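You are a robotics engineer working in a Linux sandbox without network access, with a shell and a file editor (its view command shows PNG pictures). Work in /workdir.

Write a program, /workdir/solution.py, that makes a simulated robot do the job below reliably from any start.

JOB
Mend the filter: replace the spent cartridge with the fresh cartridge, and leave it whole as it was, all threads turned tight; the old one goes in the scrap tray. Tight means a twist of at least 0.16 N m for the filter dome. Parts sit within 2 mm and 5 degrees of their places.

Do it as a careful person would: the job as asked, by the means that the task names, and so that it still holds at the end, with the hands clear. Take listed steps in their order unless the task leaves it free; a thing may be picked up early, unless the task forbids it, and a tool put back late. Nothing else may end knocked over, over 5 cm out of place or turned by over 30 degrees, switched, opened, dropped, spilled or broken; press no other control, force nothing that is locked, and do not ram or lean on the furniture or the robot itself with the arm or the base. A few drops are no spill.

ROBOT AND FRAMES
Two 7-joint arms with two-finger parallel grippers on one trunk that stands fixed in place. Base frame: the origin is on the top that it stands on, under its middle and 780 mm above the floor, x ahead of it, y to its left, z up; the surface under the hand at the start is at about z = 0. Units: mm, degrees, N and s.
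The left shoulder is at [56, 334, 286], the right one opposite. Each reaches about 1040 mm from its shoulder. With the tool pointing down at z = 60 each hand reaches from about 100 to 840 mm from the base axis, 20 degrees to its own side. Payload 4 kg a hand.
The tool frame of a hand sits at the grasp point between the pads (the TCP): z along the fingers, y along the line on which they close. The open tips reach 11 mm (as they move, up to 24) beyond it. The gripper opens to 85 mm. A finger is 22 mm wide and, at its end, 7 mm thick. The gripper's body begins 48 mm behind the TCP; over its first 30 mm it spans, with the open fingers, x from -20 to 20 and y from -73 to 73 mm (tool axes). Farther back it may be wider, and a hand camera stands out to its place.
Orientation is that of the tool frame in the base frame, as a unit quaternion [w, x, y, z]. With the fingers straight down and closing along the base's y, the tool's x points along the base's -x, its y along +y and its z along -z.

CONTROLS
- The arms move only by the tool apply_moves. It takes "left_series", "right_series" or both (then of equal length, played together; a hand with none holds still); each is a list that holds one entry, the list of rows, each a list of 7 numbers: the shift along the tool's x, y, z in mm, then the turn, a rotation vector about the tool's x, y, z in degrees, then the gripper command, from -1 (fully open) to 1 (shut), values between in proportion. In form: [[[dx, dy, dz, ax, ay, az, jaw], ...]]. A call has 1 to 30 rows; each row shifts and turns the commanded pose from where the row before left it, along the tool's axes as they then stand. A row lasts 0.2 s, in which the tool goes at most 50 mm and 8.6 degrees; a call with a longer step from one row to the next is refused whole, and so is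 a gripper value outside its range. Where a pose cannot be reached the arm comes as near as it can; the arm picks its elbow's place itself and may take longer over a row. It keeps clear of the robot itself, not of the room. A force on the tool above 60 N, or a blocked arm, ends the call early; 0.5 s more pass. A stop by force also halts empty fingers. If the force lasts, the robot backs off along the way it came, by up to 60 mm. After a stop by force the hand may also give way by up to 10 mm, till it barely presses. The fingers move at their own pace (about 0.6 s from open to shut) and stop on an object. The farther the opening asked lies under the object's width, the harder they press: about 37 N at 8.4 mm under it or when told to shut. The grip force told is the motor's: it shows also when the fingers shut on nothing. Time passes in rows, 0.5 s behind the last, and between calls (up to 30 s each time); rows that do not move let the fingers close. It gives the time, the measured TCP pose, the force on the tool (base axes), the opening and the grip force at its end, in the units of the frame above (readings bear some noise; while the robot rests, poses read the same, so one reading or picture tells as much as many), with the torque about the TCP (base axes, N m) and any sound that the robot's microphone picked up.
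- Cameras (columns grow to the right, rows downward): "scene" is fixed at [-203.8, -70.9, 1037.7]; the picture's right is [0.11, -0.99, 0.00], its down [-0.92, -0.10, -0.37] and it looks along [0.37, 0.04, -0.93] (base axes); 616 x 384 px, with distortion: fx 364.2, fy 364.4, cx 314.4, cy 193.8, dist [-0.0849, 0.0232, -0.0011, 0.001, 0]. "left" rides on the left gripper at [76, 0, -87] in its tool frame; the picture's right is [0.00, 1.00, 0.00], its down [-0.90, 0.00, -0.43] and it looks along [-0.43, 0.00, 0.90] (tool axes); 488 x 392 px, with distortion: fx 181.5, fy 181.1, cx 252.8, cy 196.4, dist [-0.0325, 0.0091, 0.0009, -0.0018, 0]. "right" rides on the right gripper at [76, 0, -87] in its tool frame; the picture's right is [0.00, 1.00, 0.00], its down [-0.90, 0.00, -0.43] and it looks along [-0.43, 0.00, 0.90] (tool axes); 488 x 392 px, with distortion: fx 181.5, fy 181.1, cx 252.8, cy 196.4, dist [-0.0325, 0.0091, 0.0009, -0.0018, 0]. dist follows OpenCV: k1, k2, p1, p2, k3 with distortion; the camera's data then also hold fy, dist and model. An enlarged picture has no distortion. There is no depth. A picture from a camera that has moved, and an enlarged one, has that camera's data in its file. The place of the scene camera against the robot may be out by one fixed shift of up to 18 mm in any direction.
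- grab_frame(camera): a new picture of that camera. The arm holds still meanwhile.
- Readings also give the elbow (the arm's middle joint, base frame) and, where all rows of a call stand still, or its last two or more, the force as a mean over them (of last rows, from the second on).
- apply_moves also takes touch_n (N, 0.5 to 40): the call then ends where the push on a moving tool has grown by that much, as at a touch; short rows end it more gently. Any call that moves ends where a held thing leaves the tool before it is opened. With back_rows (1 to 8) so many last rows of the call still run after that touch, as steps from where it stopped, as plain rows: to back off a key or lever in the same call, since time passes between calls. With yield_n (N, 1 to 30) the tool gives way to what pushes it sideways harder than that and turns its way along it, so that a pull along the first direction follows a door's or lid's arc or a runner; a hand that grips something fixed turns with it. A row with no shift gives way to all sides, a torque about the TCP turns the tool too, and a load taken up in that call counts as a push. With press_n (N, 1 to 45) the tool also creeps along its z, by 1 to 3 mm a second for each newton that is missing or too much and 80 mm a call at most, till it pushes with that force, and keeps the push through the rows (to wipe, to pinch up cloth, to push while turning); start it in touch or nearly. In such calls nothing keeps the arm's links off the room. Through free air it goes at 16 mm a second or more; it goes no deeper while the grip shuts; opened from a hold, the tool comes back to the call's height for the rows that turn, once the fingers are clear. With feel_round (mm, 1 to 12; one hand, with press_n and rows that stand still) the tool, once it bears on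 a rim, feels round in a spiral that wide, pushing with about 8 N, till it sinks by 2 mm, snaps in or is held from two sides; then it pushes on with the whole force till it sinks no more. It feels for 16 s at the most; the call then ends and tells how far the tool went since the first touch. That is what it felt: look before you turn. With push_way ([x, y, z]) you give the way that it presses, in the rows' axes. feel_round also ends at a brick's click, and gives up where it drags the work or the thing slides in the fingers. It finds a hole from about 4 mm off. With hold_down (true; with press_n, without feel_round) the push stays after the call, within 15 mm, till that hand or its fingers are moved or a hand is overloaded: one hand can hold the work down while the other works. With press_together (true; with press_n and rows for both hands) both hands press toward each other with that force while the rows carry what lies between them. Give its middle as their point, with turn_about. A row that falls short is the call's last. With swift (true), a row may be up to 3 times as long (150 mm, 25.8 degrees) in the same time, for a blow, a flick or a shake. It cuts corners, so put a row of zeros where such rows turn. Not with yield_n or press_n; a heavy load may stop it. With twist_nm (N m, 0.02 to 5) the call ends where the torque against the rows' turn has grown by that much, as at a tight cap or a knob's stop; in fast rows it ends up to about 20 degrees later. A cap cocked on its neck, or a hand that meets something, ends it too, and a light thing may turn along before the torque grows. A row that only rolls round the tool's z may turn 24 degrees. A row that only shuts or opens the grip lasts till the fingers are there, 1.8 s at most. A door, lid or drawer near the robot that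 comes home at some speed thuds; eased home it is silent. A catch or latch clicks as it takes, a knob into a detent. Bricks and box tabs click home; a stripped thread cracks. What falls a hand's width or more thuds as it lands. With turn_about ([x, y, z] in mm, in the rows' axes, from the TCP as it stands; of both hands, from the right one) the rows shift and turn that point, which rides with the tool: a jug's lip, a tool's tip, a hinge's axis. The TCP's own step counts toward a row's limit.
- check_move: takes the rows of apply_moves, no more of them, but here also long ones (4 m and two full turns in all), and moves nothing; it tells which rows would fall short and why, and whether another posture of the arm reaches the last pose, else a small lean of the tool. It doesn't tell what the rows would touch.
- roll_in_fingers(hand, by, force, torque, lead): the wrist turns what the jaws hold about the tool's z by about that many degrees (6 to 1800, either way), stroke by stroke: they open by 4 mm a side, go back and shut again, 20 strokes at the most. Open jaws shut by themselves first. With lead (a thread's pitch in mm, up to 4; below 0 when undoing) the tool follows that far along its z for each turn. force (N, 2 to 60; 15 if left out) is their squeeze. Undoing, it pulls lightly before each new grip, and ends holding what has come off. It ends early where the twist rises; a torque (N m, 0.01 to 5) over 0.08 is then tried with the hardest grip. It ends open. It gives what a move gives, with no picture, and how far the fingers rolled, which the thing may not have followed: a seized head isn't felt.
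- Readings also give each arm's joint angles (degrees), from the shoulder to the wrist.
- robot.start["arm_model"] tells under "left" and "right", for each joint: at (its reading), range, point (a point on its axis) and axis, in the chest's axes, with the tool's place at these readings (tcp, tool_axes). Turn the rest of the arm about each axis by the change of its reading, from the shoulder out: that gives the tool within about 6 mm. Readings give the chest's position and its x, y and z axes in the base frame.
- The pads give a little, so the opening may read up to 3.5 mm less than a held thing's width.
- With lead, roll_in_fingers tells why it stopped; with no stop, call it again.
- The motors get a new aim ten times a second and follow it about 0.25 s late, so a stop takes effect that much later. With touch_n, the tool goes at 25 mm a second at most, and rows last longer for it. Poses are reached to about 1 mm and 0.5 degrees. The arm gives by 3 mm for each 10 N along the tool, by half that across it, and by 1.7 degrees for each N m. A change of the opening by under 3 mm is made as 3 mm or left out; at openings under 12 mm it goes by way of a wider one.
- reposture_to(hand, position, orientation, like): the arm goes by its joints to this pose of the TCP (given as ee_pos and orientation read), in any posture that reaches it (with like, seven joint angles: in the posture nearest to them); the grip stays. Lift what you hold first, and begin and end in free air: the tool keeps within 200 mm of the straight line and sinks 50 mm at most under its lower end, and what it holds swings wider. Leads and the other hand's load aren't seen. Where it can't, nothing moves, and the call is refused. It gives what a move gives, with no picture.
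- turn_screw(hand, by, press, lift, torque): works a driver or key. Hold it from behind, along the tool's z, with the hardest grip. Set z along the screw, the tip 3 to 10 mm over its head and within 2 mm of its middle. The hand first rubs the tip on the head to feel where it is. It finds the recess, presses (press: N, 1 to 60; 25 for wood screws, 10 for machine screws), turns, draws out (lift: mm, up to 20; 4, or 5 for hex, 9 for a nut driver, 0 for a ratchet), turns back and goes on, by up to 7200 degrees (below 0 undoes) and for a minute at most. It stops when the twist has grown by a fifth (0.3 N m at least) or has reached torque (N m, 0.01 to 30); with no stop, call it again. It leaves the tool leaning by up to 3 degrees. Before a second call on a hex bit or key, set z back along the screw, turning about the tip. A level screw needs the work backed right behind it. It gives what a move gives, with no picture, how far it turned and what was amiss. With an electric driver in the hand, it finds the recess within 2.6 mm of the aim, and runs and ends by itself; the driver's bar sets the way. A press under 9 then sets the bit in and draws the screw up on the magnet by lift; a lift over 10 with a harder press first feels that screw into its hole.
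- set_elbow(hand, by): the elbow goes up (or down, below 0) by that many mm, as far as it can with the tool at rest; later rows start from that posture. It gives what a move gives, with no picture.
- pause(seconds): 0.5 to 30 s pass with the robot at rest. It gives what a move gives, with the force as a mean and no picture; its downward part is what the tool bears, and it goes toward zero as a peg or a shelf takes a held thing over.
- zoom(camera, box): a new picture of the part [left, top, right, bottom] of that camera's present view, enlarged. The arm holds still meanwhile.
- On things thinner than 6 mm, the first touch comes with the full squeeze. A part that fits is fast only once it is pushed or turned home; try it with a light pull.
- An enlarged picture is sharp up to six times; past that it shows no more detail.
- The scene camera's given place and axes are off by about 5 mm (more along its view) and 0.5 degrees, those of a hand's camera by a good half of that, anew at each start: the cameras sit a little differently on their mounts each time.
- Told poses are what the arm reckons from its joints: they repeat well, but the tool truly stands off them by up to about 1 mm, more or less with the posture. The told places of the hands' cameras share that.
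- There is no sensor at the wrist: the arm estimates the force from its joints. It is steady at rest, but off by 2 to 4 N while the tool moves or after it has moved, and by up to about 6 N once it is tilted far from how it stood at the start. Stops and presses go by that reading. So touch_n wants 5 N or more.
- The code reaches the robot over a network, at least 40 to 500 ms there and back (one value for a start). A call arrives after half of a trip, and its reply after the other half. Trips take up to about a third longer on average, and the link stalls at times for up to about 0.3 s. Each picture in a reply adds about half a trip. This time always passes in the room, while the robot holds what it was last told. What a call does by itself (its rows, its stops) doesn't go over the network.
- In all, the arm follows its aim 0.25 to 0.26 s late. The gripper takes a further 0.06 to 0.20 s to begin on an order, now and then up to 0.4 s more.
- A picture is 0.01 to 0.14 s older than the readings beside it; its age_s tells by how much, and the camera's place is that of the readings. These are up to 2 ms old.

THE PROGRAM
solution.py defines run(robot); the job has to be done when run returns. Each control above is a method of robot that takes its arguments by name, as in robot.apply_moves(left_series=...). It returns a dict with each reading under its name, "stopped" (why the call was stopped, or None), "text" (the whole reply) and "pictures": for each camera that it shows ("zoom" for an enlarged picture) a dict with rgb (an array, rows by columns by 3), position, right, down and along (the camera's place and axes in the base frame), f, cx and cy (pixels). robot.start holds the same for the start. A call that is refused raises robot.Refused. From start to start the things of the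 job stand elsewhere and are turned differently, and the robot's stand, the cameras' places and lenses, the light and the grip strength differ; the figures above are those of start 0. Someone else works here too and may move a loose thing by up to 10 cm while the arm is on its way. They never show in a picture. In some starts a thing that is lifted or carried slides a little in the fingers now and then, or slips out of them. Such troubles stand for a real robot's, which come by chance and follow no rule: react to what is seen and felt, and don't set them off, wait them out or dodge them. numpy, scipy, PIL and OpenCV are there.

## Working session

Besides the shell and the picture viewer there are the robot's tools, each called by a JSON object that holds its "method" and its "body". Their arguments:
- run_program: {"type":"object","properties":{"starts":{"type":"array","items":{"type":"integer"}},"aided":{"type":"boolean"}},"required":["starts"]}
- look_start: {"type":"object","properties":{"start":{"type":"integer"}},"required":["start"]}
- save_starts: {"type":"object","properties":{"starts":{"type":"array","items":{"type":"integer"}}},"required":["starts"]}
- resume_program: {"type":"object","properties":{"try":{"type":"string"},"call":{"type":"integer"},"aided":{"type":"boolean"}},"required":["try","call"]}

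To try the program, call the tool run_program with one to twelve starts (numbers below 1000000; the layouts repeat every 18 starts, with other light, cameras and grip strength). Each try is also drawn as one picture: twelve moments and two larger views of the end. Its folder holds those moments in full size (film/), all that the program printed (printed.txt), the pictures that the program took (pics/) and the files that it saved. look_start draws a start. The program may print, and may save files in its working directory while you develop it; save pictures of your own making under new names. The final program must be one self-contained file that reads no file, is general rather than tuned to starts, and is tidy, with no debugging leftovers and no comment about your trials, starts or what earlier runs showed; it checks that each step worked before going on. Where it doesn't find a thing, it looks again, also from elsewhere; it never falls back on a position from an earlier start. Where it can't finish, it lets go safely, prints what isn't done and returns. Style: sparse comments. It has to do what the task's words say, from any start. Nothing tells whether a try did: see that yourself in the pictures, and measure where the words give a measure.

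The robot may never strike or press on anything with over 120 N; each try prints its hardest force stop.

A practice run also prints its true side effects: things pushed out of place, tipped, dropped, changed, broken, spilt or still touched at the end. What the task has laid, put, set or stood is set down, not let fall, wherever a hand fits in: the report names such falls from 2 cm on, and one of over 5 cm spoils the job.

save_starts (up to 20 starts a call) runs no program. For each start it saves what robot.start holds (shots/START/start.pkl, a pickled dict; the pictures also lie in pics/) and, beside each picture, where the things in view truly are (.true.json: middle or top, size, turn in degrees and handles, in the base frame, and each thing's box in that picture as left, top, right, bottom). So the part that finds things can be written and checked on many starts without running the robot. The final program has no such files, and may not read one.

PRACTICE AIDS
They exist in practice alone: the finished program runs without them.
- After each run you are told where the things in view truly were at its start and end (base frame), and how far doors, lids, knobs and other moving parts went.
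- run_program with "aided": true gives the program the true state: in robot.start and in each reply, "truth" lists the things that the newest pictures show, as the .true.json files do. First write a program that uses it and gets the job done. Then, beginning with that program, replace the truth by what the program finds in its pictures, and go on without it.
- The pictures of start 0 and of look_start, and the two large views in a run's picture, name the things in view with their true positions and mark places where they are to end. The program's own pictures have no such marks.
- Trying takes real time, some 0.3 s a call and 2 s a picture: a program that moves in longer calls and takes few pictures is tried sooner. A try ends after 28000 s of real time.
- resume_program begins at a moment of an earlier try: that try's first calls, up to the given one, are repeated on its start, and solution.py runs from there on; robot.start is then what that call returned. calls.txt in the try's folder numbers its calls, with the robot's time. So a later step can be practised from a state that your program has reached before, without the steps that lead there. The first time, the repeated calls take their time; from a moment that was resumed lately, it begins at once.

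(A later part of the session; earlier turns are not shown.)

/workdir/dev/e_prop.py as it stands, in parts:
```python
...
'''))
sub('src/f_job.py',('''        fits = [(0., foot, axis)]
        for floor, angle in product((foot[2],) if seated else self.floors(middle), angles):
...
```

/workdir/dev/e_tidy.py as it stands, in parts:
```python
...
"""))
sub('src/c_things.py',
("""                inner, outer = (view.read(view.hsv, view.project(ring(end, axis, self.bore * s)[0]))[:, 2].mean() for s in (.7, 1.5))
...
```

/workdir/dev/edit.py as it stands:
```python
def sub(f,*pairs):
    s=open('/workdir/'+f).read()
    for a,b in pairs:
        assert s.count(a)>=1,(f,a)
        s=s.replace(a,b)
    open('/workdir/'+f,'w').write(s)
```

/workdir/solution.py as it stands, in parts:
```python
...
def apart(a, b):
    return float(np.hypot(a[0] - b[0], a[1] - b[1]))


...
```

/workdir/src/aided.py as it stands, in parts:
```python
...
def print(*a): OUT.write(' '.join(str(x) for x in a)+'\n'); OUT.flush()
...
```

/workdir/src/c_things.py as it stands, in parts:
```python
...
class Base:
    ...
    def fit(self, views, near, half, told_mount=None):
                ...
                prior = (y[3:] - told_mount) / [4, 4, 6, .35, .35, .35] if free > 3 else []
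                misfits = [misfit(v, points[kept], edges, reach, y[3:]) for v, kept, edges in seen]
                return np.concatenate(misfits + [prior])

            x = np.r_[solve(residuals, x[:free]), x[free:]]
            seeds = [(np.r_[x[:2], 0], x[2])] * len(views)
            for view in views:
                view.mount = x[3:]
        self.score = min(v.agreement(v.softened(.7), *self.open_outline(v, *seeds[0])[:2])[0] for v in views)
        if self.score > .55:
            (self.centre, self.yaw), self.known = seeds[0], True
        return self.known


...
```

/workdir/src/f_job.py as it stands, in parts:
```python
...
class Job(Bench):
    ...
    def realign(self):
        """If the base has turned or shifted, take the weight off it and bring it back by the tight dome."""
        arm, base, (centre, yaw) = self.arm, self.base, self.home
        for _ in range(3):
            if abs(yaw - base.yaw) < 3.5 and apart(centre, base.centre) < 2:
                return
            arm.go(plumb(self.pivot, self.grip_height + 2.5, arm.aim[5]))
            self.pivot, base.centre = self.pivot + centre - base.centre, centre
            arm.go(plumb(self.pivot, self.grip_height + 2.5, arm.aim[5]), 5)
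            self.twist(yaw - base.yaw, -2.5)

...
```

{"method": "run_program", "body": {"starts": [20102,21103,22104,23105,24106,25107,26108,27109,28110,29111,30112,31113]}}

```text
start 20102: the program ran to its end; ended at 975 s after 653 calls; force stops 0; side effects: none; picture: runs/040_start20102/film.png
truly, at the start (base frame, mm): fresh cartridge middle [197.0, -129.0, 31.0], turned -110.0 degrees; filter dome middle [117.0, -5.0, 79.0], turned -90.0 degrees; filter scrap top [87.0, 200.0, 4.0], turned -90.0 degrees; filter leaflet middle [357.0, -245.0, 115.0], turned -90.0 degrees; rinsing bowl middle [320.0, 220.0, 40.0], turned -90.0 degrees; measuring jug middle [560.0, 220.0, 73.0], turned 78.0 degrees; cleaner plug middle [648.0, -350.0, 150.0], turned -90.0 degrees; funnel middle [555.0, 10.0, 63.0], turned -65.0 degrees; kitchen scale middle [335.0, 15.0, 9.0], turned -86.0 degrees; kitchen scale tare button middle [253.0, -46.0, 19.0], slid to -0.0 (shut 0.0, open 2.0); cleaner cord middle [616.0, -377.0, 36.0]; cleaner lid middle [498.0, -500.0, 124.0], turned to -0.0 degrees (shut 0.0, open 95.0)
truly, at the end (base frame, mm): fresh cartridge middle [117.0, -3.0, 53.0], turned -30.0 degrees; filter dome middle [117.0, -3.0, 79.0], turned 85.0 degrees; spent cartridge middle [87.0, 183.0, 35.0], turned -64.0 degrees; filter scrap top [87.0, 200.0, 4.0], turned -90.0 degrees; filter base middle [117.0, 8.0, 19.0], turned -93.0 degrees; kitchen scale tare button middle [253.0, -46.0, 19.0], slid to -0.0 (shut 0.0, open 2.0); cartridge stand middle [97.0, -175.0, 9.0], turned -90.0 degrees; kitchen scale middle [335.0, 15.0, 9.0], turned -86.0 degrees; scrap tray middle [87.0, 200.0, 14.0], turned -90.0 degrees; rinsing bowl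 middle [320.0, 220.0, 40.0], turned -90.0 degrees; filter leaflet middle [357.0, -245.0, 115.0], turned -90.0 degrees; measuring jug middle [560.0, 220.0, 73.0], turned 78.0 degrees
truly, parts that move: kitchen scale tare button slides from 0 (shut) to 2 (open) mm: -0 at the start, -0 to -0 on the way, -0 at the end; cleaner lid turns from 0 (shut) to 95 (open) degrees: -0 at the start, -0 to -0 on the way, -0 at the end
Done: the fresh cartridge is in, the dome is tight, and the spent cartridge is in the tray.

start 21103: the program ran to its end; ended at 876 s after 690 calls; force stops 0; side effects: none; picture: runs/040_start21103/film.png
truly, at the start (base frame, mm): fresh cartridge middle [168.0, -108.0, 31.0], turned 67.0 degrees; filter dome middle [117.0, -5.0, 79.0], turned -90.0 degrees; filter scrap top [87.0, 200.0, 4.0], turned -90.0 degrees; measuring jug middle [560.0, 220.0, 73.0], turned 78.0 degrees; rinsing bowl middle [320.0, 220.0, 40.0], turned -90.0 degrees; filter leaflet middle [357.0, -245.0, 115.0], turned -90.0 degrees; funnel middle [555.0, 10.0, 63.0], turned -65.0 degrees; kitchen scale middle [335.0, 15.0, 9.0], turned -86.0 degrees; kitchen scale tare button middle [253.0, -46.0, 19.0], slid to -0.0 (shut 0.0, open 2.0); cleaner plug middle [648.0, -350.0, 150.0], turned -90.0 degrees; cleaner cord middle [616.0, -377.0, 36.0]; scrap tray middle [87.0, 200.0, 14.0], turned -90.0 degrees; cleaner lid middle [498.0, -500.0, 124.0], turned to -0.0 degrees (shut 0.0, open 95.0); filter base middle [117.0, 6.0, 19.0], turned -90.0 degrees
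truly, at the end (base frame, mm): fresh cartridge middle [117.0, -5.0, 53.0], turned 111.0 degrees; filter dome middle [117.0, -4.0, 79.0], turned 89.0 degrees; spent cartridge middle [95.0, 186.0, 35.0], turned -64.0 degrees; filter scrap top [87.0, 200.0, 4.0], turned -90.0 degrees; filter base middle [118.0, 7.0, 19.0], turned -93.0 degrees; kitchen scale tare button middle [253.0, -46.0, 19.0], slid to -0.0 (shut 0.0, open 2.0); cartridge stand middle [97.0, -175.0, 9.0], turned -90.0 degrees; kitchen scale middle [335.0, 15.0, 9.0], turned -86.0 degrees; scrap tray middle [87.0, 200.0, 14.0], turned -90.0 degrees; rinsing bowl middle [320.0, 220.0, 40.0], turned -90.0 degrees; filter leaflet middle [357.0, -245.0, 115.0], turned -90.0 degrees; measuring jug middle [560.0, 220.0, 73.0], turned 78.0 degrees
truly, parts that move: kitchen scale tare button slides from 0 (shut) to 2 (open) mm: -0 at the start, -0 to -0 on the way, -0 at the end; cleaner lid turns from 0 (shut) to 95 (open) degrees: -0 at the start, -0 to -0 on the way, -0 at the end
Done: the fresh cartridge is in, the dome is tight, and the spent cartridge is in the tray.

start 22104: the program ran to its end; ended at 989 s after 848 calls; force stops 0; side effects: none; picture: runs/040_start22104/film.png
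truly, at the start (base frame, mm): fresh cartridge middle [44.0, -76.0, 31.0], turned -62.0 degrees; filter dome middle [117.0, -5.0, 79.0], turned -90.0 degrees; filter scrap top [87.0, 200.0, 4.0], turned -90.0 degrees; filter leaflet middle [357.0, -245.0, 115.0], turned -90.0 degrees; funnel middle [555.0, 10.0, 63.0], turned -65.0 degrees; rinsing bowl middle [320.0, 220.0, 40.0], turned -90.0 degrees; measuring jug middle [560.0, 220.0, 73.0], turned 78.0 degrees; kitchen scale middle [335.0, 15.0, 9.0], turned -86.0 degrees; kitchen scale tare button middle [253.0, -46.0, 19.0], slid to -0.0 (shut 0.0, open 2.0); cleaner plug middle [648.0, -350.0, 150.0], turned -90.0 degrees; cleaner cord middle [616.0, -377.0, 36.0]; cleaner lid middle [498.0, -500.0, 124.0], turned to -0.0 degrees (shut 0.0, open 95.0); filter base middle [117.0, 6.0, 19.0], turned -90.0 degrees
truly, at the end (base frame, mm): filter dome middle [118.0, -4.0, 79.0], turned 56.0 degrees; spent cartridge middle [86.0, 184.0, 35.0], turned -52.0 degrees; filter scrap top [87.0, 200.0, 4.0], turned -90.0 degrees; cleaner lid middle [498.0, -500.0, 124.0], turned to -0.0 degrees (shut 0.0, open 95.0); filter base middle [118.0, 7.0, 19.0], turned -91.0 degrees; kitchen scale tare button middle [253.0, -46.0, 19.0], slid to -0.0 (shut 0.0, open 2.0); cleaner plug middle [648.0, -350.0, 150.0], turned -90.0 degrees; bottle cap middle [470.0, -700.0, 143.0], turned -90.0 degrees; cartridge stand middle [97.0, -175.0, 9.0], turned -90.0 degrees; ultrasonic cleaner middle [490.0, -500.0, 61.0], turned -90.0 degrees; kitchen scale middle [335.0, 15.0, 9.0], turned -86.0 degrees; scrap tray middle [87.0, 200.0, 14.0], turned -90.0 degrees; wide tarry glass bowl middle [300.0, -490.0, 27.0], turned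 -90.0 degrees; monitor plug middle [648.0, -720.0, 150.0], turned -90.0 degrees; bottle of cleaning alcohol middle [470.0, -700.0, 74.0], turned -90.0 degrees; cleaner cord middle [616.0, -377.0, 36.0]
truly, parts that move: kitchen scale tare button slides from 0 (shut) to 2 (open) mm: -0 at the start, -0 to -0 on the way, -0 at the end; cleaner lid turns from 0 (shut) to 95 (open) degrees: -0 at the start, -0 to -0 on the way, -0 at the end; glass cleaner bottle trigger turns from 0 (shut) to 20 (open) degrees: -0 at the start, -0 to -0 on the way, -0 at the end
Done: the fresh cartridge is in, the dome is tight, and the spent cartridge is in the tray.

start 23105: the program ran to its end; ended at 924 s after 680 calls; force stops 0; side effects: none; picture: runs/040_start23105/film.png
truly, at the start (base frame, mm): fresh cartridge middle [23.0, -240.0, 31.0], turned -98.0 degrees; filter dome middle [117.0, -5.0, 79.0], turned -90.0 degrees; filter scrap top [87.0, 200.0, 4.0], turned -90.0 degrees; filter leaflet middle [357.0, -245.0, 115.0], turned -90.0 degrees; measuring jug middle [560.0, 220.0, 73.0], turned 78.0 degrees; funnel middle [555.0, 10.0, 63.0], turned -65.0 degrees; cleaner plug middle [648.0, -350.0, 150.0], turned -90.0 degrees; kitchen scale middle [335.0, 15.0, 9.0], turned -86.0 degrees; rinsing bowl middle [320.0, 220.0, 40.0], turned -90.0 degrees; cleaner lid middle [498.0, -500.0, 124.0], turned to -0.0 degrees (shut 0.0, open 95.0); kitchen scale tare button middle [253.0, -46.0, 19.0], slid to -0.0 (shut 0.0, open 2.0); cleaner cord middle [616.0, -377.0, 36.0]; tarry glass downstem middle [238.0, -404.0, 8.0], turned -97.0 degrees; ultrasonic cleaner middle [490.0, -500.0, 61.0], turned -90.0 degrees; cleaner power button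 middle [402.0, -525.0, 59.0], slid to -0.0 (shut 0.0, open 2.0); wide tarry glass bowl middle [300.0, -490.0, 27.0], turned -90.0 degrees
truly, at the end (base frame, mm): filter dome middle [116.0, -5.0, 79.0], turned 55.0 degrees; spent cartridge middle [96.0, 188.0, 35.0], turned -53.0 degrees; filter scrap top [87.0, 200.0, 4.0], turned -90.0 degrees; cleaner lid middle [498.0, -500.0, 124.0], turned to -0.0 degrees (shut 0.0, open 95.0); filter base middle [117.0, 6.0, 19.0], turned -91.0 degrees; kitchen scale tare button middle [253.0, -46.0, 19.0], slid to -0.0 (shut 0.0, open 2.0); cleaner plug middle [648.0, -350.0, 150.0], turned -90.0 degrees; bottle cap middle [470.0, -700.0, 143.0], turned -90.0 degrees; cleaner power button middle [402.0, -525.0, 59.0], slid to -0.0 (shut 0.0, open 2.0); cartridge stand middle [97.0, -175.0, 9.0], turned -90.0 degrees; ultrasonic cleaner middle [490.0, -500.0, 61.0], turned -90.0 degrees; kitchen scale middle [335.0, 15.0, 9.0], turned -86.0 degrees; scrap tray middle [87.0, 200.0, 14.0], turned -90.0 degrees; wide tarry glass bowl middle [300.0, -490.0, 27.0], turned -90.0 degrees; monitor plug middle [648.0, -720.0, 150.0], turned -90.0 degrees; bottle of cleaning alcohol middle [470.0, -700.0, 74.0], turned -90.0 degrees
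truly, parts that move: cleaner lid turns from 0 (shut) to 95 (open) degrees: -0 at the start, -0 to -0 on the way, -0 at the end; kitchen scale tare button slides from 0 (shut) to 2 (open) mm: -0 at the start, -0 to -0 on the way, -0 at the end; cleaner power button slides from 0 (shut) to 2 (open) mm: -0 at the start, -0 to -0 on the way, -0 at the end
Done: the fresh cartridge is in, the dome is tight, and the spent cartridge is in the tray.

start 24106: the program ran to its end; ended at 965 s after 854 calls; force stops 0; side effects: none; picture: runs/040_start24106/film.png
truly, at the start (base frame, mm): fresh cartridge middle [167.0, -206.0, 31.0], turned 134.0 degrees; filter dome middle [117.0, -5.0, 79.0], turned -90.0 degrees; filter scrap top [87.0, 200.0, 4.0], turned -90.0 degrees; cleaner plug middle [648.0, -350.0, 150.0], turned -90.0 degrees; filter leaflet middle [357.0, -245.0, 115.0], turned -90.0 degrees; measuring jug middle [560.0, 220.0, 73.0], turned 78.0 degrees; cleaner lid middle [498.0, -500.0, 124.0], turned to -0.0 degrees (shut 0.0, open 95.0); rinsing bowl middle [320.0, 220.0, 40.0], turned -90.0 degrees; cleaner cord middle [616.0, -377.0, 36.0]; ultrasonic cleaner middle [490.0, -500.0, 61.0], turned -90.0 degrees; funnel middle [555.0, 10.0, 63.0], turned -65.0 degrees; kitchen scale middle [335.0, 15.0, 9.0], turned -86.0 degrees; wide tarry glass bowl middle [300.0, -490.0, 27.0], turned -90.0 degrees; tarry glass downstem middle [238.0, -404.0, 8.0], turned -97.0 degrees; kitchen scale tare button middle [253.0, -46.0, 19.0], slid to -0.0 (shut 0.0, open 2.0); scrap tray middle [87.0, 200.0, 14.0], turned -90.0 degrees
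truly, at the end (base frame, mm): filter dome middle [117.0, -5.0, 79.0], turned 68.0 degrees; spent cartridge middle [83.0, 182.0, 35.0], turned -63.0 degrees; filter scrap top [87.0, 200.0, 4.0], turned -90.0 degrees; cleaner lid middle [498.0, -500.0, 124.0], turned to -0.0 degrees (shut 0.0, open 95.0); filter base middle [117.0, 6.0, 19.0], turned -91.0 degrees; kitchen scale tare button middle [253.0, -46.0, 19.0], slid to -0.0 (shut 0.0, open 2.0); cleaner plug middle [648.0, -350.0, 150.0], turned -90.0 degrees; bottle cap middle [470.0, -700.0, 143.0], turned -90.0 degrees; cartridge stand middle [97.0, -175.0, 9.0], turned -90.0 degrees; ultrasonic cleaner middle [490.0, -500.0, 61.0], turned -90.0 degrees; kitchen scale middle [335.0, 15.0, 9.0], turned -86.0 degrees; scrap tray middle [87.0, 200.0, 14.0], turned -90.0 degrees; wide tarry glass bowl middle [300.0, -490.0, 27.0], turned -90.0 degrees; monitor plug middle [648.0, -720.0, 150.0], turned -90.0 degrees; bottle of cleaning alcohol middle [470.0, -700.0, 74.0], turned -90.0 degrees; cleaner cord middle [616.0, -377.0, 36.0]
truly, parts that move: cleaner lid turns from 0 (shut) to 95 (open) degrees: -0 at the start, -0 to -0 on the way, -0 at the end; kitchen scale tare button slides from 0 (shut) to 2 (open) mm: -0 at the start, -0 to -0 on the way, -0 at the end; glass cleaner bottle trigger turns from 0 (shut) to 20 (open) degrees: -0 at the start, -0 to -0 on the way, -0 at the end
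Setback: the fresh cartridge is not where it was seen
Done: the fresh cartridge is in, the dome is tight, and the spent cartridge is in the tray.

start 25107: the program ran to its end; ended at 977 s after 704 calls; force stops 0; side effects: none; picture: runs/040_start25107/film.png
truly, at the start (base frame, mm): fresh cartridge middle [-4.0, -247.0, 31.0], turned 170.0 degrees; filter dome middle [117.0, -5.0, 79.0], turned -90.0 degrees; filter scrap top [87.0, 200.0, 4.0], turned -90.0 degrees; cleaner plug middle [648.0, -350.0, 150.0], turned -90.0 degrees; measuring jug middle [560.0, 220.0, 73.0], turned 78.0 degrees; filter leaflet middle [357.0, -245.0, 115.0], turned -90.0 degrees; rinsing bowl middle [320.0, 220.0, 40.0], turned -90.0 degrees; cleaner lid middle [498.0, -500.0, 124.0], turned to -0.0 degrees (shut 0.0, open 95.0); funnel middle [555.0, 10.0, 63.0], turned -65.0 degrees; kitchen scale middle [335.0, 15.0, 9.0], turned -86.0 degrees; cleaner cord middle [616.0, -377.0, 36.0]; ultrasonic cleaner middle [490.0, -500.0, 61.0], turned -90.0 degrees; cleaner power button middle [402.0, -525.0, 59.0], slid to -0.0 (shut 0.0, open 2.0); kitchen scale tare button middle [253.0, -46.0, 19.0], slid to -0.0 (shut 0.0, open 2.0); wide tarry glass bowl middle [300.0, -490.0, 27.0], turned -90.0 degrees; tarry glass downstem middle [238.0, -404.0, 8.0], turned -97.0 degrees
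truly, at the end (base frame, mm): filter dome middle [116.0, -6.0, 79.0], turned 49.0 degrees; spent cartridge middle [90.0, 184.0, 35.0], turned -57.0 degrees; filter scrap top [87.0, 200.0, 4.0], turned -90.0 degrees; cleaner lid middle [498.0, -500.0, 124.0], turned to -0.0 degrees (shut 0.0, open 95.0); filter base middle [117.0, 5.0, 19.0], turned -91.0 degrees; kitchen scale tare button middle [253.0, -46.0, 19.0], slid to -0.0 (shut 0.0, open 2.0); cleaner plug middle [648.0, -350.0, 150.0], turned -90.0 degrees; bottle cap middle [470.0, -700.0, 143.0], turned -90.0 degrees; cartridge stand middle [97.0, -175.0, 9.0], turned -90.0 degrees; ultrasonic cleaner middle [490.0, -500.0, 61.0], turned -90.0 degrees; kitchen scale middle [335.0, 15.0, 9.0], turned -86.0 degrees; scrap tray middle [87.0, 200.0, 14.0], turned -90.0 degrees; wide tarry glass bowl middle [300.0, -490.0, 27.0], turned -90.0 degrees; monitor plug middle [648.0, -720.0, 150.0], turned -90.0 degrees; bottle of cleaning alcohol middle [470.0, -700.0, 74.0], turned -90.0 degrees; cleaner cord middle [616.0, -377.0, 36.0]
truly, parts that move: cleaner lid turns from 0 (shut) to 95 (open) degrees: -0 at the start, -0 to -0 on the way, -0 at the end; cleaner power button slides from 0 (shut) to 2 (open) mm: -0 at the start, -0 to -0 on the way, -0 at the end; kitchen scale tare button slides from 0 (shut) to 2 (open) mm: -0 at the start, -0 to -0 on the way, -0 at the end; glass cleaner bottle trigger turns from 0 (shut) to 20 (open) degrees: -0 at the start, -0 to -0 on the way, -0 at the end
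Setback: the brass screen is not where it was seen
Done: the fresh cartridge is in, the dome is tight, and the spent cartridge is in the tray.

start 26108: the program ran to its end; ended at 832 s after 724 calls; force stops 0; side effects: none; picture: runs/040_start26108/film.png
truly, at the start (base frame, mm): fresh cartridge middle [120.0, -260.0, 31.0], turned 79.0 degrees; filter dome middle [117.0, -5.0, 79.0], turned -90.0 degrees; filter scrap top [87.0, 200.0, 4.0], turned -90.0 degrees; cleaner plug middle [648.0, -350.0, 150.0], turned -90.0 degrees; filter leaflet middle [357.0, -245.0, 115.0], turned -90.0 degrees; cleaner lid middle [498.0, -500.0, 124.0], turned to -0.0 degrees (shut 0.0, open 95.0); measuring jug middle [560.0, 220.0, 73.0], turned 78.0 degrees; rinsing bowl middle [320.0, 220.0, 40.0], turned -90.0 degrees; funnel middle [555.0, 10.0, 63.0], turned -65.0 degrees; cleaner cord middle [616.0, -377.0, 36.0]; ultrasonic cleaner middle [490.0, -500.0, 61.0], turned -90.0 degrees; cleaner power button middle [402.0, -525.0, 59.0], slid to -0.0 (shut 0.0, open 2.0); kitchen scale middle [335.0, 15.0, 9.0], turned -86.0 degrees; wide tarry glass bowl middle [300.0, -490.0, 27.0], turned -90.0 degrees; tarry glass downstem middle [238.0, -404.0, 8.0], turned -97.0 degrees; kitchen scale tare button middle [253.0, -46.0, 19.0], slid to -0.0 (shut 0.0, open 2.0)
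truly, at the end (base frame, mm): filter dome middle [117.0, -6.0, 79.0], turned 94.0 degrees; spent cartridge middle [86.0, 182.0, 35.0], turned -43.0 degrees; filter scrap top [87.0, 200.0, 4.0], turned -90.0 degrees; cleaner lid middle [498.0, -500.0, 124.0], turned to -0.0 degrees (shut 0.0, open 95.0); filter base middle [117.0, 5.0, 19.0], turned -91.0 degrees; kitchen scale tare button middle [253.0, -46.0, 19.0], slid to -0.0 (shut 0.0, open 2.0); cleaner plug middle [648.0, -350.0, 150.0], turned -90.0 degrees; bottle cap middle [470.0, -700.0, 143.0], turned -90.0 degrees; cleaner power button middle [402.0, -525.0, 59.0], slid to -0.0 (shut 0.0, open 2.0); cartridge stand middle [97.0, -175.0, 9.0], turned -90.0 degrees; ultrasonic cleaner middle [490.0, -500.0, 61.0], turned -90.0 degrees; kitchen scale middle [335.0, 15.0, 9.0], turned -86.0 degrees; scrap tray middle [87.0, 200.0, 14.0], turned -90.0 degrees; wide tarry glass bowl middle [300.0, -490.0, 27.0], turned -90.0 degrees; monitor plug middle [648.0, -720.0, 150.0], turned -90.0 degrees; bottle of cleaning alcohol middle [470.0, -700.0, 74.0], turned -90.0 degrees
truly, parts that move: cleaner lid turns from 0 (shut) to 95 (open) degrees: -0 at the start, -0 to -0 on the way, -0 at the end; cleaner power button slides from 0 (shut) to 2 (open) mm: -0 at the start, -0 to -0 on the way, -0 at the end; kitchen scale tare button slides from 0 (shut) to 2 (open) mm: -0 at the start, -0 to -0 on the way, -0 at the end
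Done: the fresh cartridge is in, the dome is tight, and the spent cartridge is in the tray.

start 27109: the program ran to its end; ended at 1134 s after 993 calls; force stops 0; side effects: none; picture: runs/040_start27109/film.png
truly, at the start (base frame, mm): fresh cartridge middle [192.0, -173.0, 31.0], turned 30.0 degrees; filter dome middle [117.0, -5.0, 79.0], turned -90.0 degrees; filter scrap top [87.0, 200.0, 4.0], turned -90.0 degrees; cleaner plug middle [648.0, -350.0, 150.0], turned -90.0 degrees; filter leaflet middle [357.0, -245.0, 115.0], turned -90.0 degrees; measuring jug middle [560.0, 220.0, 73.0], turned 78.0 degrees; cleaner cord middle [616.0, -377.0, 36.0]; funnel middle [555.0, 10.0, 63.0], turned -65.0 degrees; cleaner lid middle [498.0, -500.0, 124.0], turned to -0.0 degrees (shut 0.0, open 95.0); rinsing bowl middle [320.0, 220.0, 40.0], turned -90.0 degrees; kitchen scale middle [335.0, 15.0, 9.0], turned -86.0 degrees; ultrasonic cleaner middle [490.0, -500.0, 61.0], turned -90.0 degrees; kitchen scale tare button middle [253.0, -46.0, 19.0], slid to -0.0 (shut 0.0, open 2.0); cleaner power button middle [402.0, -525.0, 59.0], slid to -0.0 (shut 0.0, open 2.0); tarry glass downstem middle [238.0, -404.0, 8.0], turned -97.0 degrees; wide tarry glass bowl middle [300.0, -490.0, 27.0], turned -90.0 degrees
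truly, at the end (base frame, mm): filter dome middle [117.0, -5.0, 79.0], turned 44.0 degrees; spent cartridge middle [92.0, 182.0, 35.0], turned -96.0 degrees; filter scrap top [87.0, 200.0, 4.0], turned -90.0 degrees; cleaner lid middle [498.0, -500.0, 124.0], turned to -0.0 degrees (shut 0.0, open 95.0); filter base middle [117.0, 6.0, 19.0], turned -91.0 degrees; kitchen scale tare button middle [253.0, -46.0, 19.0], slid to -0.0 (shut 0.0, open 2.0); cleaner plug middle [648.0, -350.0, 150.0], turned -90.0 degrees; bottle cap middle [470.0, -700.0, 143.0], turned -90.0 degrees; cartridge stand middle [97.0, -175.0, 9.0], turned -90.0 degrees; ultrasonic cleaner middle [490.0, -500.0, 61.0], turned -90.0 degrees; kitchen scale middle [335.0, 15.0, 9.0], turned -86.0 degrees; scrap tray middle [87.0, 200.0, 14.0], turned -90.0 degrees; wide tarry glass bowl middle [300.0, -490.0, 27.0], turned -90.0 degrees; monitor plug middle [648.0, -720.0, 150.0], turned -90.0 degrees; bottle of cleaning alcohol middle [470.0, -700.0, 74.0], turned -90.0 degrees; cleaner cord middle [616.0, -377.0, 36.0]
truly, parts that move: cleaner lid turns from 0 (shut) to 95 (open) degrees: -0 at the start, -0 to -0 on the way, -0 at the end; kitchen scale tare button slides from 0 (shut) to 2 (open) mm: -0 at the start, -0 to -0 on the way, -0 at the end; cleaner power button slides from 0 (shut) to 2 (open) mm: -0 at the start, -0 to -0 on the way, -0 at the end; top desk drawer unit drawer slides from 0 (shut) to 405 (open) mm: 0 at the start, 0 to 0 on the way, 0 at the end; glass cleaner bottle trigger turns from 0 (shut) to 20 (open) degrees: -0 at the start, -0 to -0 on the way, -0 at the end
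Setback: the dome slipped out of the fingers
Done: the fresh cartridge is in, the dome is tight, and the spent cartridge is in the tray.

start 28110: the program ran to its end; ended at 855 s after 800 calls; force stops 0; side effects: none; picture: runs/040_start28110/film.png
truly, at the start (base frame, mm): fresh cartridge middle [177.0, -117.0, 31.0], turned 130.0 degrees; filter dome middle [117.0, -5.0, 79.0], turned -90.0 degrees; filter scrap top [87.0, 200.0, 4.0], turned -90.0 degrees; measuring jug middle [560.0, 220.0, 73.0], turned 78.0 degrees; filter leaflet middle [357.0, -245.0, 115.0], turned -90.0 degrees; funnel middle [555.0, 10.0, 63.0], turned -65.0 degrees; kitchen scale middle [335.0, 15.0, 9.0], turned -86.0 degrees; rinsing bowl middle [320.0, 220.0, 40.0], turned -90.0 degrees; kitchen scale tare button middle [253.0, -46.0, 19.0], slid to -0.0 (shut 0.0, open 2.0); cleaner plug middle [648.0, -350.0, 150.0], turned -90.0 degrees; cleaner cord middle [616.0, -377.0, 36.0]; cleaner lid middle [498.0, -500.0, 124.0], turned to -0.0 degrees (shut 0.0, open 95.0); filter base middle [117.0, 6.0, 19.0], turned -90.0 degrees
truly, at the end (base frame, mm): filter dome middle [118.0, -5.0, 79.0], turned 88.0 degrees; spent cartridge middle [82.0, 178.0, 35.0], turned -62.0 degrees; filter scrap top [87.0, 200.0, 4.0], turned -90.0 degrees; filter base middle [119.0, 6.0, 19.0], turned -91.0 degrees; kitchen scale tare button middle [253.0, -46.0, 19.0], slid to -0.0 (shut 0.0, open 2.0); cartridge stand middle [97.0, -175.0, 9.0], turned -90.0 degrees; kitchen scale middle [335.0, 15.0, 9.0], turned -86.0 degrees; scrap tray middle [87.0, 200.0, 14.0], turned -90.0 degrees; rinsing bowl middle [320.0, 220.0, 40.0], turned -90.0 degrees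; filter leaflet middle [357.0, -245.0, 115.0], turned -90.0 degrees; measuring jug middle [560.0, 220.0, 73.0], turned 78.0 degrees
truly, parts that move: kitchen scale tare button slides from 0 (shut) to 2 (open) mm: -0 at the start, -0 to -0 on the way, -0 at the end; cleaner lid turns from 0 (shut) to 95 (open) degrees: -0 at the start, -0 to -0 on the way, -0 at the end
Done: the fresh cartridge is in, the dome is tight, and the spent cartridge is in the tray.

start 29111: the program ran to its end; ended at 996 s after 701 calls; force stops 0; side effects: none; picture: runs/040_start29111/film.png
truly, at the start (base frame, mm): fresh cartridge middle [176.0, -174.0, 31.0], turned -57.0 degrees; filter dome middle [117.0, -5.0, 79.0], turned -90.0 degrees; measuring jug middle [560.0, 220.0, 73.0], turned 78.0 degrees; filter leaflet middle [357.0, -245.0, 115.0], turned -90.0 degrees; rinsing bowl middle [320.0, 220.0, 40.0], turned -90.0 degrees; funnel middle [555.0, 10.0, 63.0], turned -65.0 degrees; kitchen scale middle [335.0, 15.0, 9.0], turned -86.0 degrees; cleaner plug middle [648.0, -350.0, 150.0], turned -90.0 degrees; kitchen scale tare button middle [253.0, -46.0, 19.0], slid to -0.0 (shut 0.0, open 2.0); cleaner lid middle [498.0, -500.0, 124.0], turned to -0.0 degrees (shut 0.0, open 95.0); cleaner cord middle [616.0, -377.0, 36.0]; tarry glass downstem middle [238.0, -404.0, 8.0], turned -97.0 degrees; ultrasonic cleaner middle [490.0, -500.0, 61.0], turned -90.0 degrees; wide tarry glass bowl middle [300.0, -490.0, 27.0], turned -90.0 degrees; filter base middle [117.0, 6.0, 19.0], turned -90.0 degrees; scrap tray middle [87.0, 200.0, 14.0], turned -90.0 degrees
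truly, at the end (base frame, mm): filter dome middle [117.0, -5.0, 79.0], turned 161.0 degrees; spent cartridge middle [83.0, 181.0, 35.0], turned -53.0 degrees; filter scrap top [87.0, 200.0, 4.0], turned -90.0 degrees; cleaner lid middle [498.0, -500.0, 124.0], turned to -0.0 degrees (shut 0.0, open 95.0); filter base middle [118.0, 6.0, 19.0], turned -92.0 degrees; kitchen scale tare button middle [253.0, -46.0, 19.0], slid to -0.0 (shut 0.0, open 2.0); cleaner plug middle [648.0, -350.0, 150.0], turned -90.0 degrees; bottle cap middle [470.0, -700.0, 143.0], turned -90.0 degrees; cartridge stand middle [97.0, -175.0, 9.0], turned -90.0 degrees; ultrasonic cleaner middle [490.0, -500.0, 61.0], turned -90.0 degrees; kitchen scale middle [335.0, 15.0, 9.0], turned -86.0 degrees; scrap tray middle [87.0, 200.0, 14.0], turned -90.0 degrees; wide tarry glass bowl middle [300.0, -490.0, 27.0], turned -90.0 degrees; monitor plug middle [648.0, -720.0, 150.0], turned -90.0 degrees; bottle of cleaning alcohol middle [470.0, -700.0, 74.0], turned -90.0 degrees; cleaner cord middle [616.0, -377.0, 36.0]
truly, parts that move: kitchen scale tare button slides from 0 (shut) to 2 (open) mm: -0 at the start, -0 to -0 on the way, -0 at the end; cleaner lid turns from 0 (shut) to 95 (open) degrees: -0 at the start, -0 to -0 on the way, -0 at the end; top desk drawer unit drawer slides from 0 (shut) to 405 (open) mm: 0 at the start, 0 to 0 on the way, 0 at the end; glass cleaner bottle trigger turns from 0 (shut) to 20 (open) degrees: -0 at the start, -0 to -0 on the way, -0 at the end
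Setback: the fresh cartridge is not where it was seen
Done: the fresh cartridge is in, the dome is tight, and the spent cartridge is in the tray.

start 30112: the program ran to its end; ended at 872 s after 690 calls; force stops 0; side effects: none; picture: runs/040_start30112/film.png
truly, at the start (base frame, mm): fresh cartridge middle [167.0, -115.0, 31.0], turned -43.0 degrees; filter dome middle [117.0, -5.0, 79.0], turned -90.0 degrees; filter scrap top [87.0, 200.0, 4.0], turned -90.0 degrees; filter leaflet middle [357.0, -245.0, 115.0], turned -90.0 degrees; measuring jug middle [560.0, 220.0, 73.0], turned 78.0 degrees; funnel middle [555.0, 10.0, 63.0], turned -65.0 degrees; kitchen scale middle [335.0, 15.0, 9.0], turned -86.0 degrees; kitchen scale tare button middle [253.0, -46.0, 19.0], slid to -0.0 (shut 0.0, open 2.0); cleaner plug middle [648.0, -350.0, 150.0], turned -90.0 degrees; rinsing bowl middle [320.0, 220.0, 40.0], turned -90.0 degrees; cleaner cord middle [616.0, -377.0, 36.0]; cleaner lid middle [498.0, -500.0, 124.0], turned to -0.0 degrees (shut 0.0, open 95.0); filter base middle [117.0, 6.0, 19.0], turned -90.0 degrees; cartridge stand middle [97.0, -175.0, 9.0], turned -90.0 degrees; tarry glass downstem middle [238.0, -404.0, 8.0], turned -97.0 degrees
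truly, at the end (base frame, mm): filter dome middle [117.0, -4.0, 79.0], turned 168.0 degrees; spent cartridge middle [83.0, 181.0, 35.0], turned -53.0 degrees; filter scrap top [87.0, 200.0, 4.0], turned -90.0 degrees; filter base middle [118.0, 7.0, 19.0], turned -91.0 degrees; kitchen scale tare button middle [253.0, -46.0, 19.0], slid to -0.0 (shut 0.0, open 2.0); cartridge stand middle [97.0, -175.0, 9.0], turned -90.0 degrees; kitchen scale middle [335.0, 15.0, 9.0], turned -86.0 degrees; scrap tray middle [87.0, 200.0, 14.0], turned -90.0 degrees; rinsing bowl middle [320.0, 220.0, 40.0], turned -90.0 degrees; filter leaflet middle [357.0, -245.0, 115.0], turned -90.0 degrees; measuring jug middle [560.0, 220.0, 73.0], turned 78.0 degrees
truly, parts that move: kitchen scale tare button slides from 0 (shut) to 2 (open) mm: -0 at the start, -0 to -0 on the way, -0 at the end; cleaner lid turns from 0 (shut) to 95 (open) degrees: -0 at the start, -0 to -0 on the way, -0 at the end
Done: the fresh cartridge is in, the dome is tight, and the spent cartridge is in the tray.

start 31113: the program ran to its end; ended at 1070 s after 952 calls; force stops 0; side effects: none; picture: runs/040_start31113/film.png
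truly, at the start (base frame, mm): fresh cartridge middle [28.0, -241.0, 31.0], turned -103.0 degrees; filter dome middle [117.0, -5.0, 79.0], turned -90.0 degrees; filter scrap top [87.0, 200.0, 4.0], turned -90.0 degrees; cleaner plug middle [648.0, -350.0, 150.0], turned -90.0 degrees; filter leaflet middle [357.0, -245.0, 115.0], turned -90.0 degrees; measuring jug middle [560.0, 220.0, 73.0], turned 78.0 degrees; cleaner lid middle [498.0, -500.0, 124.0], turned to -0.0 degrees (shut 0.0, open 95.0); cleaner cord middle [616.0, -377.0, 36.0]; rinsing bowl middle [320.0, 220.0, 40.0], turned -90.0 degrees; funnel middle [555.0, 10.0, 63.0], turned -65.0 degrees; ultrasonic cleaner middle [490.0, -500.0, 61.0], turned -90.0 degrees; kitchen scale middle [335.0, 15.0, 9.0], turned -86.0 degrees; wide tarry glass bowl middle [300.0, -490.0, 27.0], turned -90.0 degrees; tarry glass downstem middle [238.0, -404.0, 8.0], turned -97.0 degrees; kitchen scale tare button middle [253.0, -46.0, 19.0], slid to -0.0 (shut 0.0, open 2.0); sooty glass bowl middle [270.0, -550.0, 27.0], turned -90.0 degrees
truly, at the end (base frame, mm): filter dome middle [119.0, -6.0, 79.0], turned 71.0 degrees; spent cartridge middle [87.0, 180.0, 35.0], turned -54.0 degrees; filter scrap top [87.0, 200.0, 4.0], turned -90.0 degrees; cleaner lid middle [498.0, -500.0, 124.0], turned to -0.0 degrees (shut 0.0, open 95.0); filter base middle [119.0, 5.0, 19.0], turned -93.0 degrees; kitchen scale tare button middle [253.0, -46.0, 19.0], slid to -0.0 (shut 0.0, open 2.0); cleaner plug middle [648.0, -350.0, 150.0], turned -90.0 degrees; bottle cap middle [470.0, -700.0, 143.0], turned -90.0 degrees; cartridge stand middle [97.0, -175.0, 9.0], turned -90.0 degrees; ultrasonic cleaner middle [490.0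, -500.0, 61.0], turned -90.0 degrees; kitchen scale middle [335.0, 15.0, 9.0], turned -86.0 degrees; scrap tray middle [87.0, 200.0, 14.0], turned -90.0 degrees; wide tarry glass bowl middle [300.0, -490.0, 27.0], turned -90.0 degrees; monitor plug middle [648.0, -720.0, 150.0], turned -90.0 degrees; bottle of cleaning alcohol middle [470.0, -700.0, 74.0], turned -90.0 degrees; cleaner cord middle [616.0, -377.0, 36.0]
truly, parts that move: cleaner lid turns from 0 (shut) to 95 (open) degrees: -0 at the start, -0 to -0 on the way, -0 at the end; kitchen scale tare button slides from 0 (shut) to 2 (open) mm: -0 at the start, -0 to -0 on the way, -0 at the end; top desk drawer unit drawer slides from 0 (shut) to 405 (open) mm: 0 at the start, 0 to 0 on the way, 0 at the end; glass cleaner bottle trigger turns from 0 (shut) to 20 (open) degrees: -0 at the start, -0 to -0 on the way, -0 at the end
Done: the fresh cartridge is in, the dome is tight, and the spent cartridge is in the tray.
```

```bash
cd /workdir && cp solution.py dev/solution_040.py && rm -rf src_v6 && cp -r src src_v6 && cat dev/ends.py && python dev/ends.py 040 && ls runs/040_start31113 && ls runs/040_start31113/film
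```

```text
import sys,glob,json,cv2,numpy as np
sys.path.insert(0,'/workdir'); from mont import mont
ims=[]
for r in sorted(sum((glob.glob(f'/workdir/runs/{a}_*') for a in sys.argv[1:]),[])):
    fs=sorted(glob.glob(r+'/pics/*_zoom.png'),key=lambda f:int(f.split('/')[-1].split('_')[0]))
    for f in fs[::-1]:
        p=json.load(open(f[:-4]+'.json'))
        if p['position'][2]<215 and np.hypot(p['position'][0]-117,p['position'][1]+5)<90: break
    i=cv2.imread(f)[110:,100:390]; i=cv2.resize(i,None,fx=.8,fy=.8,interpolation=cv2.INTER_AREA).copy()
    cv2.putText(i,r.split('start')[1],(4,18),0,.6,(0,255,255),2); ims.append(i)
mont(ims,'/workdir/m1.png',6)
calls.txt
film
film.png
pics
printed.txt
solution.py
00_0s.png
01_49s.png
02_94s.png
03_133s.png
04_191s.png
05_266s.png
06_365s.png
07_504s.png
08_689s.png
09_806s.png
10_943s.png
11_1070s.png
```

View /workdir/m1.png

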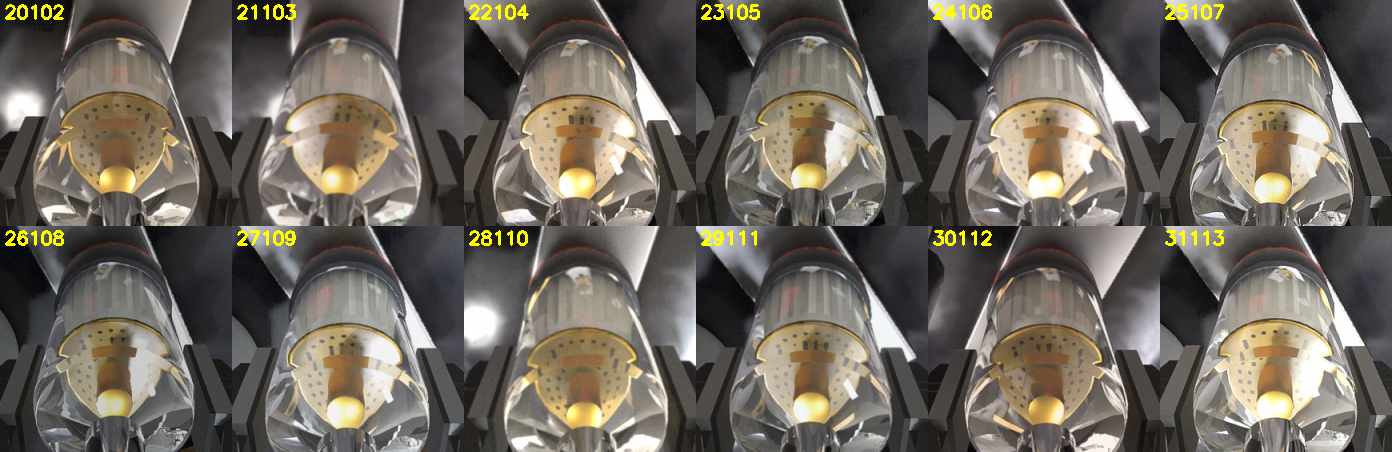

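```bash
cd /workdir && cat > /tmp/ed.py <<'EOF'
import sys; sys.path.insert(0,'dev')
from edit import sub
sub('src/f_job.py',
 ("apart(centre, base.centre) < 2:\n", "apart(centre, base.centre) < 1.2:\n"))
sub('src/c_things.py',
 ("        self.score = min(v.agreement", "        score = min(v.agreement"),
 ("        if self.score > .55:", "        if score > .55:"))
EOF
python /tmp/ed.py && ./mk.sh && python dev/lint.py; grep -n "\.score" solution.py; python - <<'EOF'
for s in [40016,41007,42018,43012,44005,45017,46002,47005,48008,49014,50018,51009]: print(s,s%18)
EOF
```

```text
unused def run
40016 2
41007 3
42018 6
43012 10
44005 13
45017 17
46002 12
47005 7
48008 2
49014 0
50018 14
51009 15
```

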